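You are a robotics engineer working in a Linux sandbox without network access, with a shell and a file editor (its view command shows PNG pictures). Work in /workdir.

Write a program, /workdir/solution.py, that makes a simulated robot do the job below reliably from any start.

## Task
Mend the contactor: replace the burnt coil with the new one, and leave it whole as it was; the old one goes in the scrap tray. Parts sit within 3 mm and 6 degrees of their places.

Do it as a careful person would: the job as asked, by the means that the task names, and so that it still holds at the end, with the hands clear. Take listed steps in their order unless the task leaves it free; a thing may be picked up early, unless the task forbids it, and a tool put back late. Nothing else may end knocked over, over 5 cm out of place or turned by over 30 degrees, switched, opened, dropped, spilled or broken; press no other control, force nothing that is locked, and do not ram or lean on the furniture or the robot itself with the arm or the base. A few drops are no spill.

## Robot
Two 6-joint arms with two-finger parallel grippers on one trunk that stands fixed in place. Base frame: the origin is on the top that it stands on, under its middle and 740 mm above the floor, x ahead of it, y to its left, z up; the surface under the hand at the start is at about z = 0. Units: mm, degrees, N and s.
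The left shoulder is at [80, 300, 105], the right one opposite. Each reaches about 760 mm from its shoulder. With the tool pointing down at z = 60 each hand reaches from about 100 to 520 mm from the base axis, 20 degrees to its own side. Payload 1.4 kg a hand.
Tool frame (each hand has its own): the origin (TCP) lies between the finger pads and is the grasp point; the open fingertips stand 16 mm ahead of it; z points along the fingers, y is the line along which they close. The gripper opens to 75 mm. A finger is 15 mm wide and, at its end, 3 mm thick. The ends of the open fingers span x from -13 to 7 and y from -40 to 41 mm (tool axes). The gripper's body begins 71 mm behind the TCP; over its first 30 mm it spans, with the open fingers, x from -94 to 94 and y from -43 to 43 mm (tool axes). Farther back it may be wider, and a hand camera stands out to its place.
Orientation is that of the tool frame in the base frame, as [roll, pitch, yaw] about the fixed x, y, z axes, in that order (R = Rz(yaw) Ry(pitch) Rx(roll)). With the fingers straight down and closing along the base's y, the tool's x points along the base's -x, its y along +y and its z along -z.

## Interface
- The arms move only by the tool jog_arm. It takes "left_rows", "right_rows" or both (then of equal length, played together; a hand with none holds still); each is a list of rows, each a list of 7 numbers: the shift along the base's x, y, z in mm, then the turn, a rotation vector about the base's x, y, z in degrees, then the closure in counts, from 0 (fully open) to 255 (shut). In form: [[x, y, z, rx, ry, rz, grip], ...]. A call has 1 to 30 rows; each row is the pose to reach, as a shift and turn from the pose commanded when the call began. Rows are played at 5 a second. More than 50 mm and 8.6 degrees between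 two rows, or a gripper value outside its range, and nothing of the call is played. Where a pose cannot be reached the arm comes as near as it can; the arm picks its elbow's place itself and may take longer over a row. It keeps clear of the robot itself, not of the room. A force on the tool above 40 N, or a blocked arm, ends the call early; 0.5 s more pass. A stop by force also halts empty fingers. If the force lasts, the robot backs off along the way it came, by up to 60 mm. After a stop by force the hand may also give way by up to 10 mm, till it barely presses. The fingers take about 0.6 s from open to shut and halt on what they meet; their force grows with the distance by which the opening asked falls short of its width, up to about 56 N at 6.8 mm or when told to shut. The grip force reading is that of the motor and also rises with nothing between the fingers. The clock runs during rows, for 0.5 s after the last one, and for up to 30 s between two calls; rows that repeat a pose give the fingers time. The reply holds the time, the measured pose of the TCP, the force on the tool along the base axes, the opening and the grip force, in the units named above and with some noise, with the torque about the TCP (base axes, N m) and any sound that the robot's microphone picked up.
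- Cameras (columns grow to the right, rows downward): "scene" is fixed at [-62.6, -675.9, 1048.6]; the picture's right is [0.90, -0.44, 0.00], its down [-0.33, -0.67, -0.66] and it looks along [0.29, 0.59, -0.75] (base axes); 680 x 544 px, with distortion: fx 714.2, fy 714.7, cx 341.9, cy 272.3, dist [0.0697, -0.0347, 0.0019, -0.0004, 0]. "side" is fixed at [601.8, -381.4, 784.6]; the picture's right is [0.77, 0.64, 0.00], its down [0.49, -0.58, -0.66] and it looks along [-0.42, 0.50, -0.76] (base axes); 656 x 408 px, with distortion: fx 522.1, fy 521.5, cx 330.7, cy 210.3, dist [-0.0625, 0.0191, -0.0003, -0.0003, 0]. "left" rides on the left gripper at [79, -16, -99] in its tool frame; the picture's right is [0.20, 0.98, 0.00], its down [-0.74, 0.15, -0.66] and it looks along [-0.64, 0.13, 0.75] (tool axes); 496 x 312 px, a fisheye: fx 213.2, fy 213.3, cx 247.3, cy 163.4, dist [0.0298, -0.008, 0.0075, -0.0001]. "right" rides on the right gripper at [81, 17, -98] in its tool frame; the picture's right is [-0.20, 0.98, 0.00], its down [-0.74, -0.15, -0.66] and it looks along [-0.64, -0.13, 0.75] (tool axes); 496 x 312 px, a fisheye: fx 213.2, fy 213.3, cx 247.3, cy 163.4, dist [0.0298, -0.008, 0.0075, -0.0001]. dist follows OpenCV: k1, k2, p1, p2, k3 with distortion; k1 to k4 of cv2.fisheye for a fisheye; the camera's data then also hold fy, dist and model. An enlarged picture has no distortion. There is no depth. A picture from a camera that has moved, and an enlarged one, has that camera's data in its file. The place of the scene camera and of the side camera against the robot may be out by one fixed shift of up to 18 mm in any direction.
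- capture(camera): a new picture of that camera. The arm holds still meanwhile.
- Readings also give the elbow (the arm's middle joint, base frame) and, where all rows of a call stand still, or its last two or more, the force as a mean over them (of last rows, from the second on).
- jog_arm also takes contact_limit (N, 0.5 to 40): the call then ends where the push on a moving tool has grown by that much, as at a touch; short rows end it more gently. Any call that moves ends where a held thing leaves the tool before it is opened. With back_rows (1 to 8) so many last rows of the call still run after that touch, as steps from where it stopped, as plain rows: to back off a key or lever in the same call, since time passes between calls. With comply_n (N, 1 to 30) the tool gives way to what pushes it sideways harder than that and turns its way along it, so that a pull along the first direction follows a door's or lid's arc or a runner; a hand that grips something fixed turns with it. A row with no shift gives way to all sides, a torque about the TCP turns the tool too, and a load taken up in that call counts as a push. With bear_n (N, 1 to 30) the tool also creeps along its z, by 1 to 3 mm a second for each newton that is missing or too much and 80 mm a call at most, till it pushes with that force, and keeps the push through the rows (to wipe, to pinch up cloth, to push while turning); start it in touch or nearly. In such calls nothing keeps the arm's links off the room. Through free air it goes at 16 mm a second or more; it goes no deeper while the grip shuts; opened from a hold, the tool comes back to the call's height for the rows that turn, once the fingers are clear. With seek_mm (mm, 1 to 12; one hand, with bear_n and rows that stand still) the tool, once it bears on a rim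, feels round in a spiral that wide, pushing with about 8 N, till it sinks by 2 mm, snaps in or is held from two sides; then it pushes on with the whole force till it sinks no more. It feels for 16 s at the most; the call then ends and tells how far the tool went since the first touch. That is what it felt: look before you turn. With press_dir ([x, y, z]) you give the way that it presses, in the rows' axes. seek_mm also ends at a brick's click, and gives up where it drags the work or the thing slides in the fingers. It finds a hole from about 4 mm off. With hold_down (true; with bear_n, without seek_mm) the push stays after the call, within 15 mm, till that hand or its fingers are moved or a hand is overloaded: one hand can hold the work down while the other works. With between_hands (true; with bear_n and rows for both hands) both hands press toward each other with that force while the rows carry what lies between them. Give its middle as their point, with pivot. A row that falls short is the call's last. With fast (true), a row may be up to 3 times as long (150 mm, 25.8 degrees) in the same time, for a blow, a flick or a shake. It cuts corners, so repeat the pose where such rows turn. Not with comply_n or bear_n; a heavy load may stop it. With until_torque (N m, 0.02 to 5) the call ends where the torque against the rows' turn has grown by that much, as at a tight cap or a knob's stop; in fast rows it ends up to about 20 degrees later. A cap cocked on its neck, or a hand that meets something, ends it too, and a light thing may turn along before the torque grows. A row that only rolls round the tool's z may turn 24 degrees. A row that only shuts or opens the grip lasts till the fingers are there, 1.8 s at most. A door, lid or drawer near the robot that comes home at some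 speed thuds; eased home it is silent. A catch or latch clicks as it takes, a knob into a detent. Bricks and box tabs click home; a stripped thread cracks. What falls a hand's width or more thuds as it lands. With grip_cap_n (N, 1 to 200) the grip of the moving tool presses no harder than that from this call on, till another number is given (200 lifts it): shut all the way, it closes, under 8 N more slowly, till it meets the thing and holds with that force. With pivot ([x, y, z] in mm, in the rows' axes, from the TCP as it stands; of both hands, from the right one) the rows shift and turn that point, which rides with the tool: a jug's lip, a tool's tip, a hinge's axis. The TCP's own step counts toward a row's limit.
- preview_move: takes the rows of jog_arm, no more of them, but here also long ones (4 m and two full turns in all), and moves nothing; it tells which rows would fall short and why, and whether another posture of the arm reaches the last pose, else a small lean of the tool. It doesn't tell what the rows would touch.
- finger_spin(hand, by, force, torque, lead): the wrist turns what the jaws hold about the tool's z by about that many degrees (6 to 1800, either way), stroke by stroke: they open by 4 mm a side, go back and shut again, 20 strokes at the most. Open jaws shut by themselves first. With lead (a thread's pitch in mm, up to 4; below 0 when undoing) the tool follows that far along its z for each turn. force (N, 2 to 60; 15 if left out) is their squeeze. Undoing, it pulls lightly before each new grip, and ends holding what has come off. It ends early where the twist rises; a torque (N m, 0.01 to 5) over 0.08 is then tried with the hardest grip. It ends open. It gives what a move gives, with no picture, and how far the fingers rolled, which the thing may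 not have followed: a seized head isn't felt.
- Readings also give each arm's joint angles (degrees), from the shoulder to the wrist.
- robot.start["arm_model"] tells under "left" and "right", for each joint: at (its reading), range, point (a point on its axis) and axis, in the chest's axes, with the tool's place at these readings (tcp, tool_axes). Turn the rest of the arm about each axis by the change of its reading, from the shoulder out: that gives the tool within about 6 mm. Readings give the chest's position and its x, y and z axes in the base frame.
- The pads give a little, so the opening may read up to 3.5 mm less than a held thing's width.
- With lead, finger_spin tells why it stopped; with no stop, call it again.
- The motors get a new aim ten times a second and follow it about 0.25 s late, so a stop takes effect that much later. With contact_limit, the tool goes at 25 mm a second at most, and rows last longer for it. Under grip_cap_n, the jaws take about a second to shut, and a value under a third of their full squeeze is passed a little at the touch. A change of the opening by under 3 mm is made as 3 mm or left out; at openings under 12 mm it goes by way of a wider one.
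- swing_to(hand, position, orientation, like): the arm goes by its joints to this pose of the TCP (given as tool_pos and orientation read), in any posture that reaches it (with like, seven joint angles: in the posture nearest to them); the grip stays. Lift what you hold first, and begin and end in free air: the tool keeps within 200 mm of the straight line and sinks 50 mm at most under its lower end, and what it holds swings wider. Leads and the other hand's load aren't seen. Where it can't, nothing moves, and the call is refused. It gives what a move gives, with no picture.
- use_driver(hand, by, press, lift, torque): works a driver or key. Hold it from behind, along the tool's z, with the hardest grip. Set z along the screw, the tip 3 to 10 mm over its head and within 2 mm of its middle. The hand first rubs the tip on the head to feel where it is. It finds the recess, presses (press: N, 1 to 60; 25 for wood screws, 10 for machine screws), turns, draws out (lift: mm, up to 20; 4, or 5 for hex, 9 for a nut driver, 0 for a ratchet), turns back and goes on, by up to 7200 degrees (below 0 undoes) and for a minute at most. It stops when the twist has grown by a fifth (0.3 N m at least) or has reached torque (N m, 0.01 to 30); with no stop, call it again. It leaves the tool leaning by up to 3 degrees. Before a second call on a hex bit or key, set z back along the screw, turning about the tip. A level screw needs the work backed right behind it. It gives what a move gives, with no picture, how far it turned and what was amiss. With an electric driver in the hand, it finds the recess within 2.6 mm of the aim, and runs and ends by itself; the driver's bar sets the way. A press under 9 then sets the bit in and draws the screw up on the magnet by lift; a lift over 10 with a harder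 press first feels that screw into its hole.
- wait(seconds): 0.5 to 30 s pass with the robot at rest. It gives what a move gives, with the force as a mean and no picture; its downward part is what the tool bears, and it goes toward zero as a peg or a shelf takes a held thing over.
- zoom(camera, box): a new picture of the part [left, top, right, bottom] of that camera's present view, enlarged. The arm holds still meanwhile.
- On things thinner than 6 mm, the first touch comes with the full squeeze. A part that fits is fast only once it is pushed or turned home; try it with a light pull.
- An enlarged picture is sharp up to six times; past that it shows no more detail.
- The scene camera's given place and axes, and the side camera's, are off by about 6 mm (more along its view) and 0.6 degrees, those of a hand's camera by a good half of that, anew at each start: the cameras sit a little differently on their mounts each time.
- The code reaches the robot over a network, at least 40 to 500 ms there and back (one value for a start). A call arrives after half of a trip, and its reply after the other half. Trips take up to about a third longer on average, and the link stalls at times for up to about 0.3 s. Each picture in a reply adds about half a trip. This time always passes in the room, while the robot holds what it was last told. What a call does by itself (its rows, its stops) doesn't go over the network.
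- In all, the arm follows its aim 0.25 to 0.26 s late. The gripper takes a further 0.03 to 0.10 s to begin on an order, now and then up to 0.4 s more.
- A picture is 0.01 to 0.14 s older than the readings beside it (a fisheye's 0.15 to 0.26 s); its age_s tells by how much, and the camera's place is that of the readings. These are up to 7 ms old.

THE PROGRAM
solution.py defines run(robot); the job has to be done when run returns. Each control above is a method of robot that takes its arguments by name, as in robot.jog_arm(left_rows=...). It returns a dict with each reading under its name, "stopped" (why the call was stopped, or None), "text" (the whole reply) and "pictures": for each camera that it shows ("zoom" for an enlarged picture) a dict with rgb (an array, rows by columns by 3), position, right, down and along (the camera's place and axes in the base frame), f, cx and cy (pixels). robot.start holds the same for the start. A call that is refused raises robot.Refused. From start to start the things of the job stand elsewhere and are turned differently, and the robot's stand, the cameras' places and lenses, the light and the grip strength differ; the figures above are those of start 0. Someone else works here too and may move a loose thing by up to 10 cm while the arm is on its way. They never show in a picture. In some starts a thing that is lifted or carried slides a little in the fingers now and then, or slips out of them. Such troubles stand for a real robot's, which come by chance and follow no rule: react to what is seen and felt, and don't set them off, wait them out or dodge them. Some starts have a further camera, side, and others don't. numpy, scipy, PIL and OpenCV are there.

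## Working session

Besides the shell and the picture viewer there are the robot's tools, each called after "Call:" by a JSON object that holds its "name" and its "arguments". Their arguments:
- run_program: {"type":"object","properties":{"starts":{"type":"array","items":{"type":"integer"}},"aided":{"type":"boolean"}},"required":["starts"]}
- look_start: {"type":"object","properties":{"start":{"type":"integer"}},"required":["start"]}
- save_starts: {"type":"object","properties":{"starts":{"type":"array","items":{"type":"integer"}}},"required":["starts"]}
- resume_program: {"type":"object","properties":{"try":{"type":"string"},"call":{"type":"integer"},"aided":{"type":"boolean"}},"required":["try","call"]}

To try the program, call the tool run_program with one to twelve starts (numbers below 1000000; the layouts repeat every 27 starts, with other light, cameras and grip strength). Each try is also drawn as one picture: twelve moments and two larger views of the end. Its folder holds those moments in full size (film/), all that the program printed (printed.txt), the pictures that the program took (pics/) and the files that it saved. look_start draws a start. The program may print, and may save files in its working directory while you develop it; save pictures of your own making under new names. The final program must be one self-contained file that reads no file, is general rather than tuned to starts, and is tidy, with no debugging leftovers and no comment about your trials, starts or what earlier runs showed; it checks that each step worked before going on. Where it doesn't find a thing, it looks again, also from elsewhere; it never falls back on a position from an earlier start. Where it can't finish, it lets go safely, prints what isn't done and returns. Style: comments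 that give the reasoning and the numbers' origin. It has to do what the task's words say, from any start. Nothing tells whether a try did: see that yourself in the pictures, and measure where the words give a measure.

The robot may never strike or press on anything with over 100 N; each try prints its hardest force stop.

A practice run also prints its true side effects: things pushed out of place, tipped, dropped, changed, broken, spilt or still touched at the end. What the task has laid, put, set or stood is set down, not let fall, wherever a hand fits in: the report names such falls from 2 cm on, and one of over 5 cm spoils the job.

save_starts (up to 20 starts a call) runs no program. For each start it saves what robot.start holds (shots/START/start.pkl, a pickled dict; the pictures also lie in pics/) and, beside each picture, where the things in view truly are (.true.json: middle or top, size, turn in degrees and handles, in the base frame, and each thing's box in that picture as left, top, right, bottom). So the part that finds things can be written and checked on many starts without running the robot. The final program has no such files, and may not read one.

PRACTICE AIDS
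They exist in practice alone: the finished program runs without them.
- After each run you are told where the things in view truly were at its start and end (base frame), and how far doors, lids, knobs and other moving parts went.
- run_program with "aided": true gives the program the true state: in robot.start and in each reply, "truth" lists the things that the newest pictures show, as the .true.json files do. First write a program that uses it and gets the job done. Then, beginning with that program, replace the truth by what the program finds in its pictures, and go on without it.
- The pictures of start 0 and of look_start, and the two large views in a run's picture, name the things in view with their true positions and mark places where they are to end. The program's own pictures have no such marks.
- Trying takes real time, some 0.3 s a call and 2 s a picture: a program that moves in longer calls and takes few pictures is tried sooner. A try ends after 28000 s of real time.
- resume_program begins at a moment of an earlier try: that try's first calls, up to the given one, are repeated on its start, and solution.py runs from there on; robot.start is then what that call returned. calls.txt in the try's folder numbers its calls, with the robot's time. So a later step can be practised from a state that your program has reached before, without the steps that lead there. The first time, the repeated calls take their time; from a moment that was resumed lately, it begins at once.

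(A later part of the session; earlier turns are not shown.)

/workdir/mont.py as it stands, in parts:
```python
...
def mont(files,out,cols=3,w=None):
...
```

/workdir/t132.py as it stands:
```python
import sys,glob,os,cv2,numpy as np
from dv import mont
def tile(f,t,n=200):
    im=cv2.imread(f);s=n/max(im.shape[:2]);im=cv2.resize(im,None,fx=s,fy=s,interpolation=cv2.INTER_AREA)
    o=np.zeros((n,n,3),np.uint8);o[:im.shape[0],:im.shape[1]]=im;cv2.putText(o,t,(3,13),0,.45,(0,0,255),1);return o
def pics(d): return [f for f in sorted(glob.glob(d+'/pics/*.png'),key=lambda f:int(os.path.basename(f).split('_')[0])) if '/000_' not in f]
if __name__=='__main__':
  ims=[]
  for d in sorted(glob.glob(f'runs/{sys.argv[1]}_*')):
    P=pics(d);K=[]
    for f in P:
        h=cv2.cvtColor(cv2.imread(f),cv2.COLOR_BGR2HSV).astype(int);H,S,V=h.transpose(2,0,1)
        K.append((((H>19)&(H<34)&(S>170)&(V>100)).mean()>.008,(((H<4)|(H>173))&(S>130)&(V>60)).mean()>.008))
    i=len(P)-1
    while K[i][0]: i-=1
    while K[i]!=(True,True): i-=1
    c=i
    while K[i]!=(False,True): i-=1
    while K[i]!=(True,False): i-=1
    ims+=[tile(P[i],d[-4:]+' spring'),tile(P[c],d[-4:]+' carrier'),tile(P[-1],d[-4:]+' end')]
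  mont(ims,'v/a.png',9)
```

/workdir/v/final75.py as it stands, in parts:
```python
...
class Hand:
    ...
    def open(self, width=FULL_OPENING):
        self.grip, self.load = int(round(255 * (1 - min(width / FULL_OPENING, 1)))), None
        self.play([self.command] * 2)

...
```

View /workdir/v/a1.png

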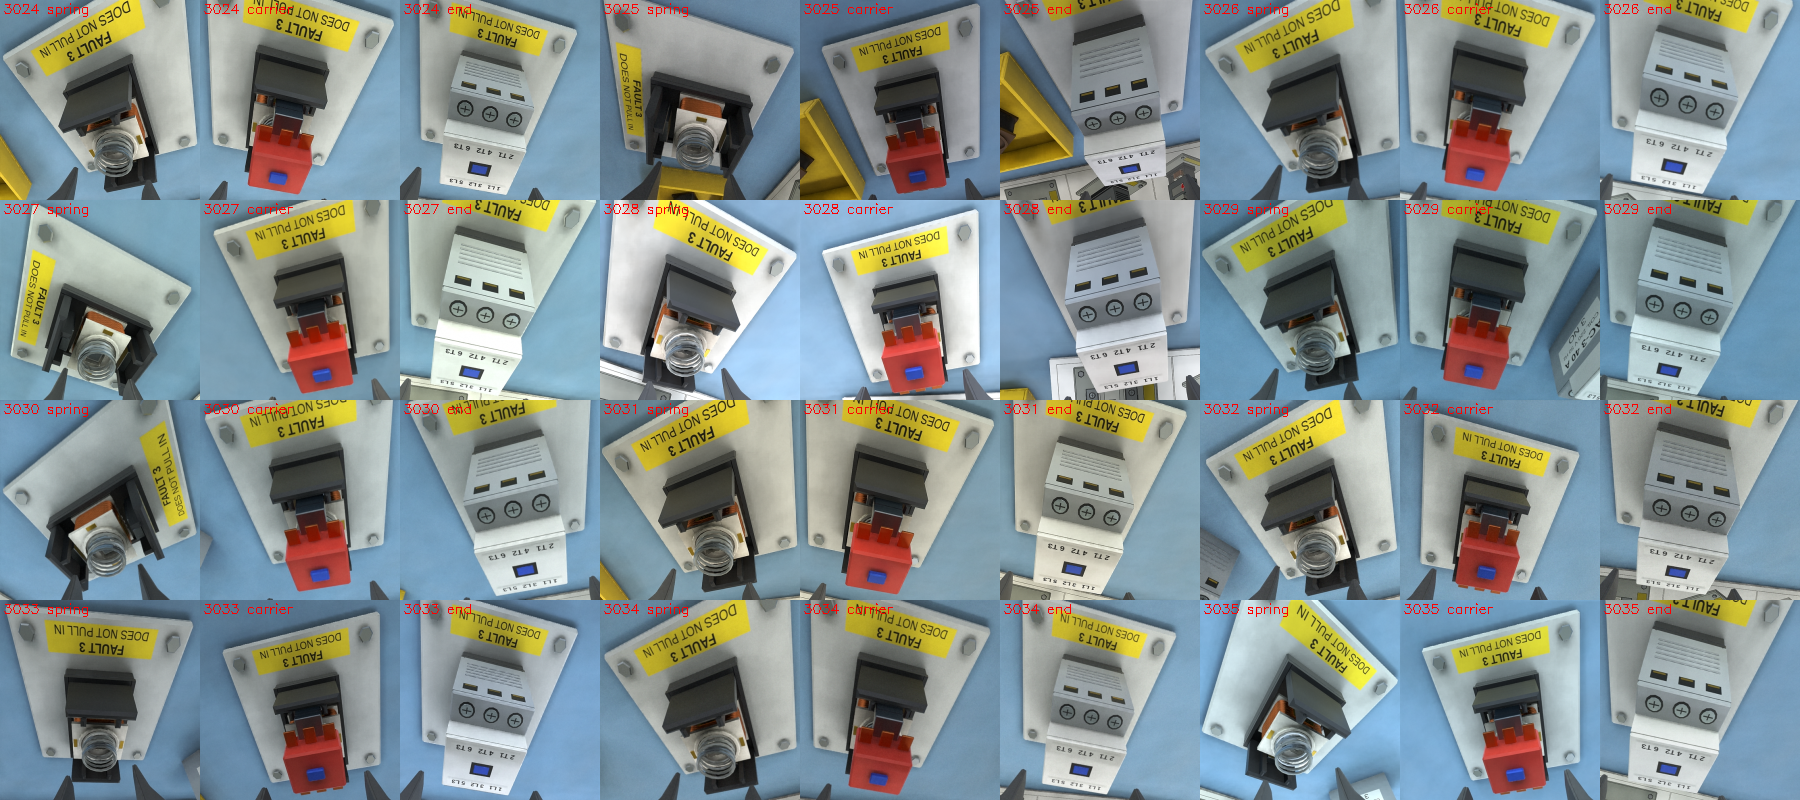

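View /workdir/v/a2.png

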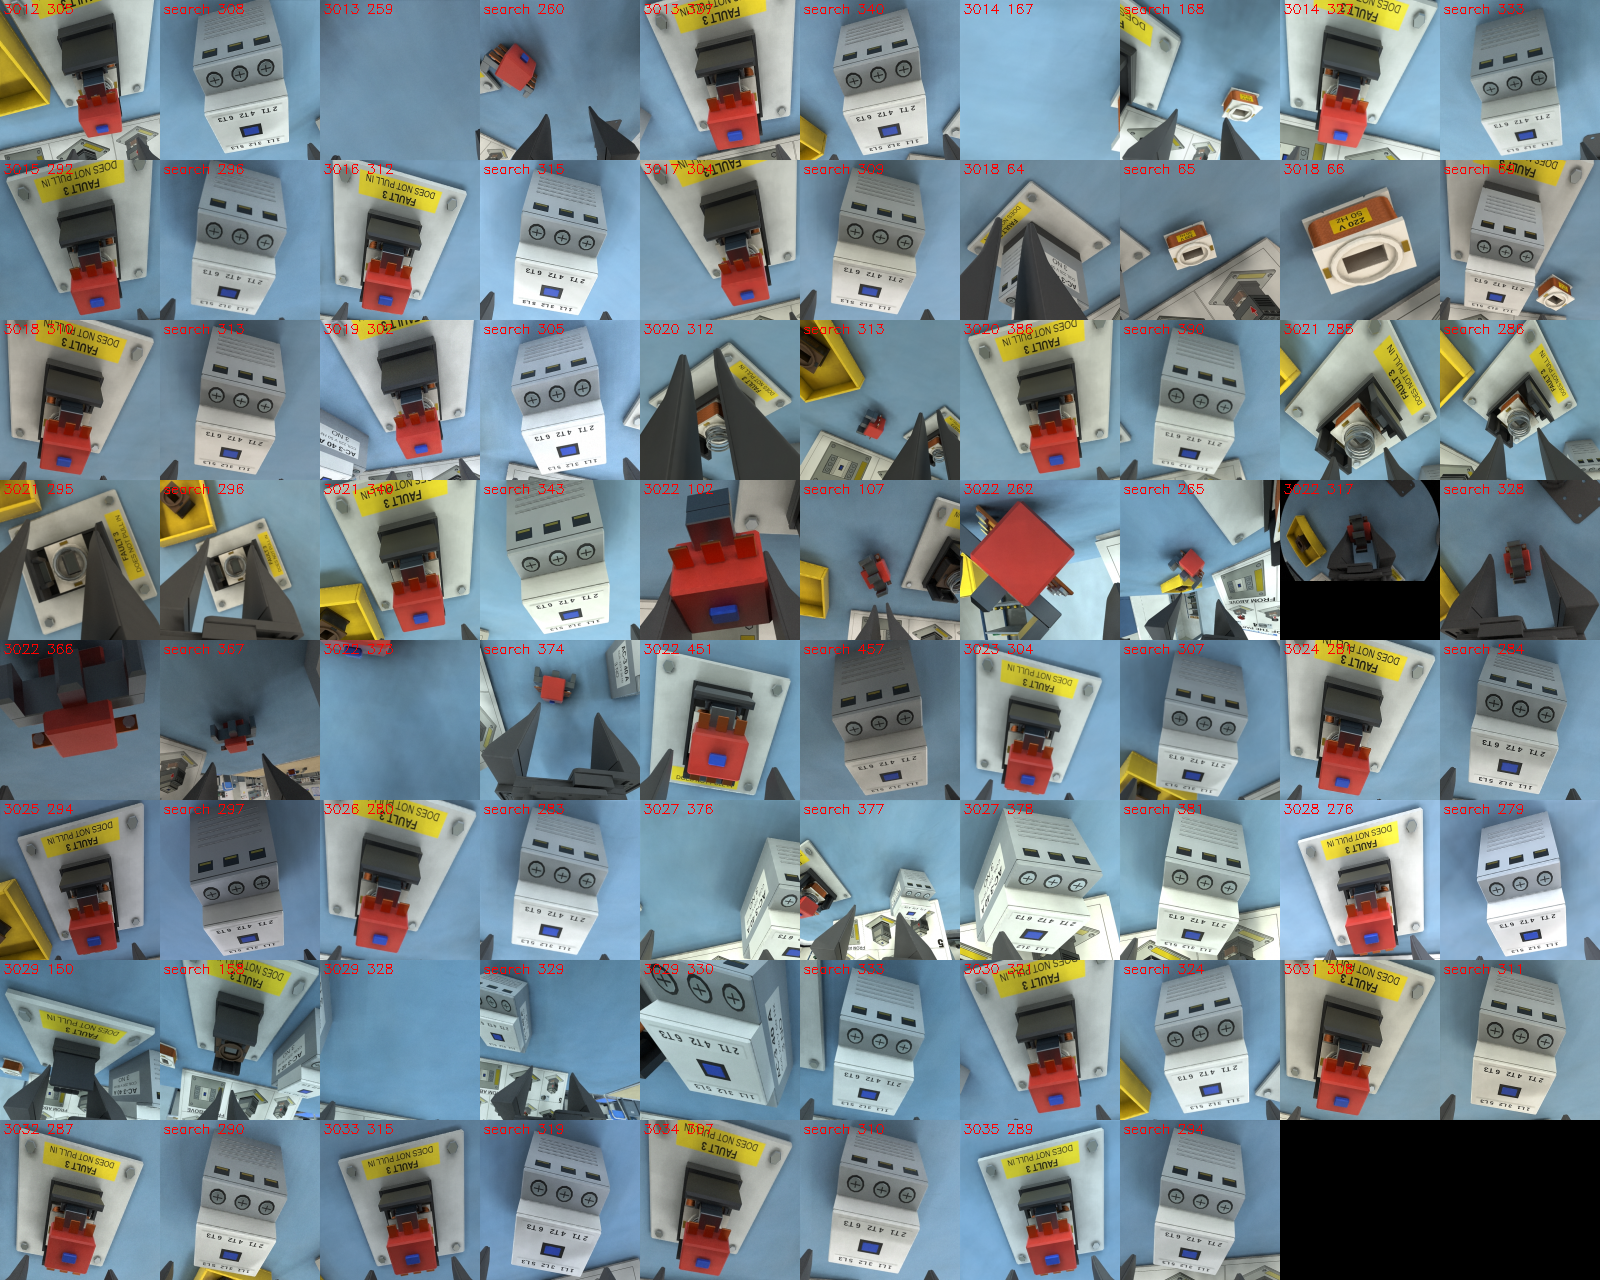

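```bash
cd /workdir && cmp solution.py v/final75.py && cmp solution.py runs/076_start3035/solution.py && echo "solution.py is the tested file" && python3 - <<'E'
from t132 import *
def seq(d,a,b):
    C=[l.split() for l in open(d+'/calls.txt') if l[0].isdigit()]
    Z=[c for c in C if c[3] in('zoom','capture')]
    return [tile(f,f'{d[-4:]} {c[0]}',140) for c,f in zip(Z,pics(d)) if a<=int(c[0])<=b]
ims=seq('runs/076_start3029',143,175)+seq('runs/076_start3027',62,376)[::2]+seq('runs/075_start3013',259,300)[::2]
mont(ims,'v/a.png',12)
E
sed -n 149,158p runs/076_start3029/calls.txt | tr '\n' ';'
```

```text
solution.py is the tested file
149 285.7 s jog_arm;150 285.9 s zoom;151 288.3 s jog_arm;152 290.4 s jog_arm;153 291.5 s jog_arm;154 293.5 s jog_arm;155 294.4 s jog_arm;156 295.8 s jog_arm;157 298.7 s jog_arm;158 299.0 s zoom;
```

View /workdir/v/a.png

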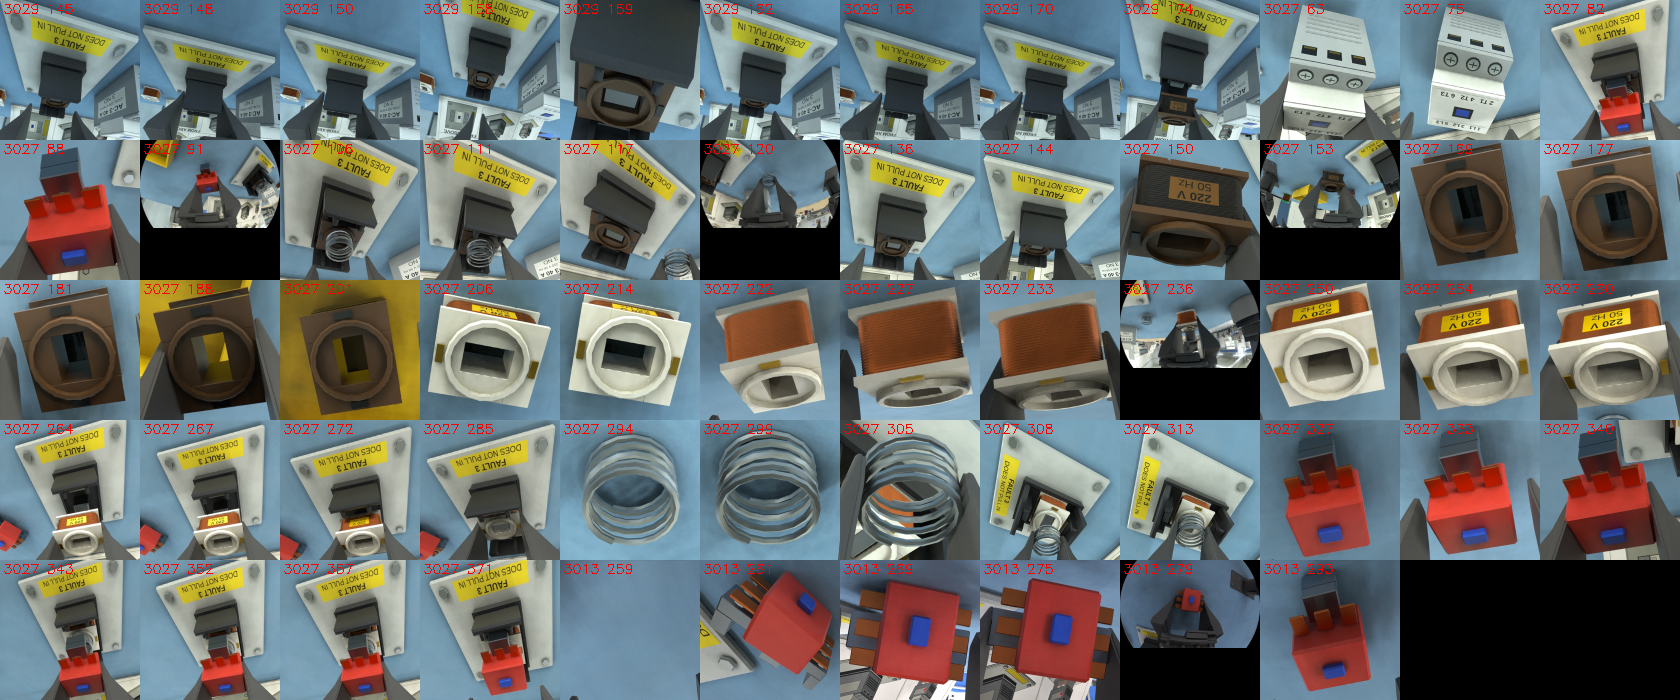

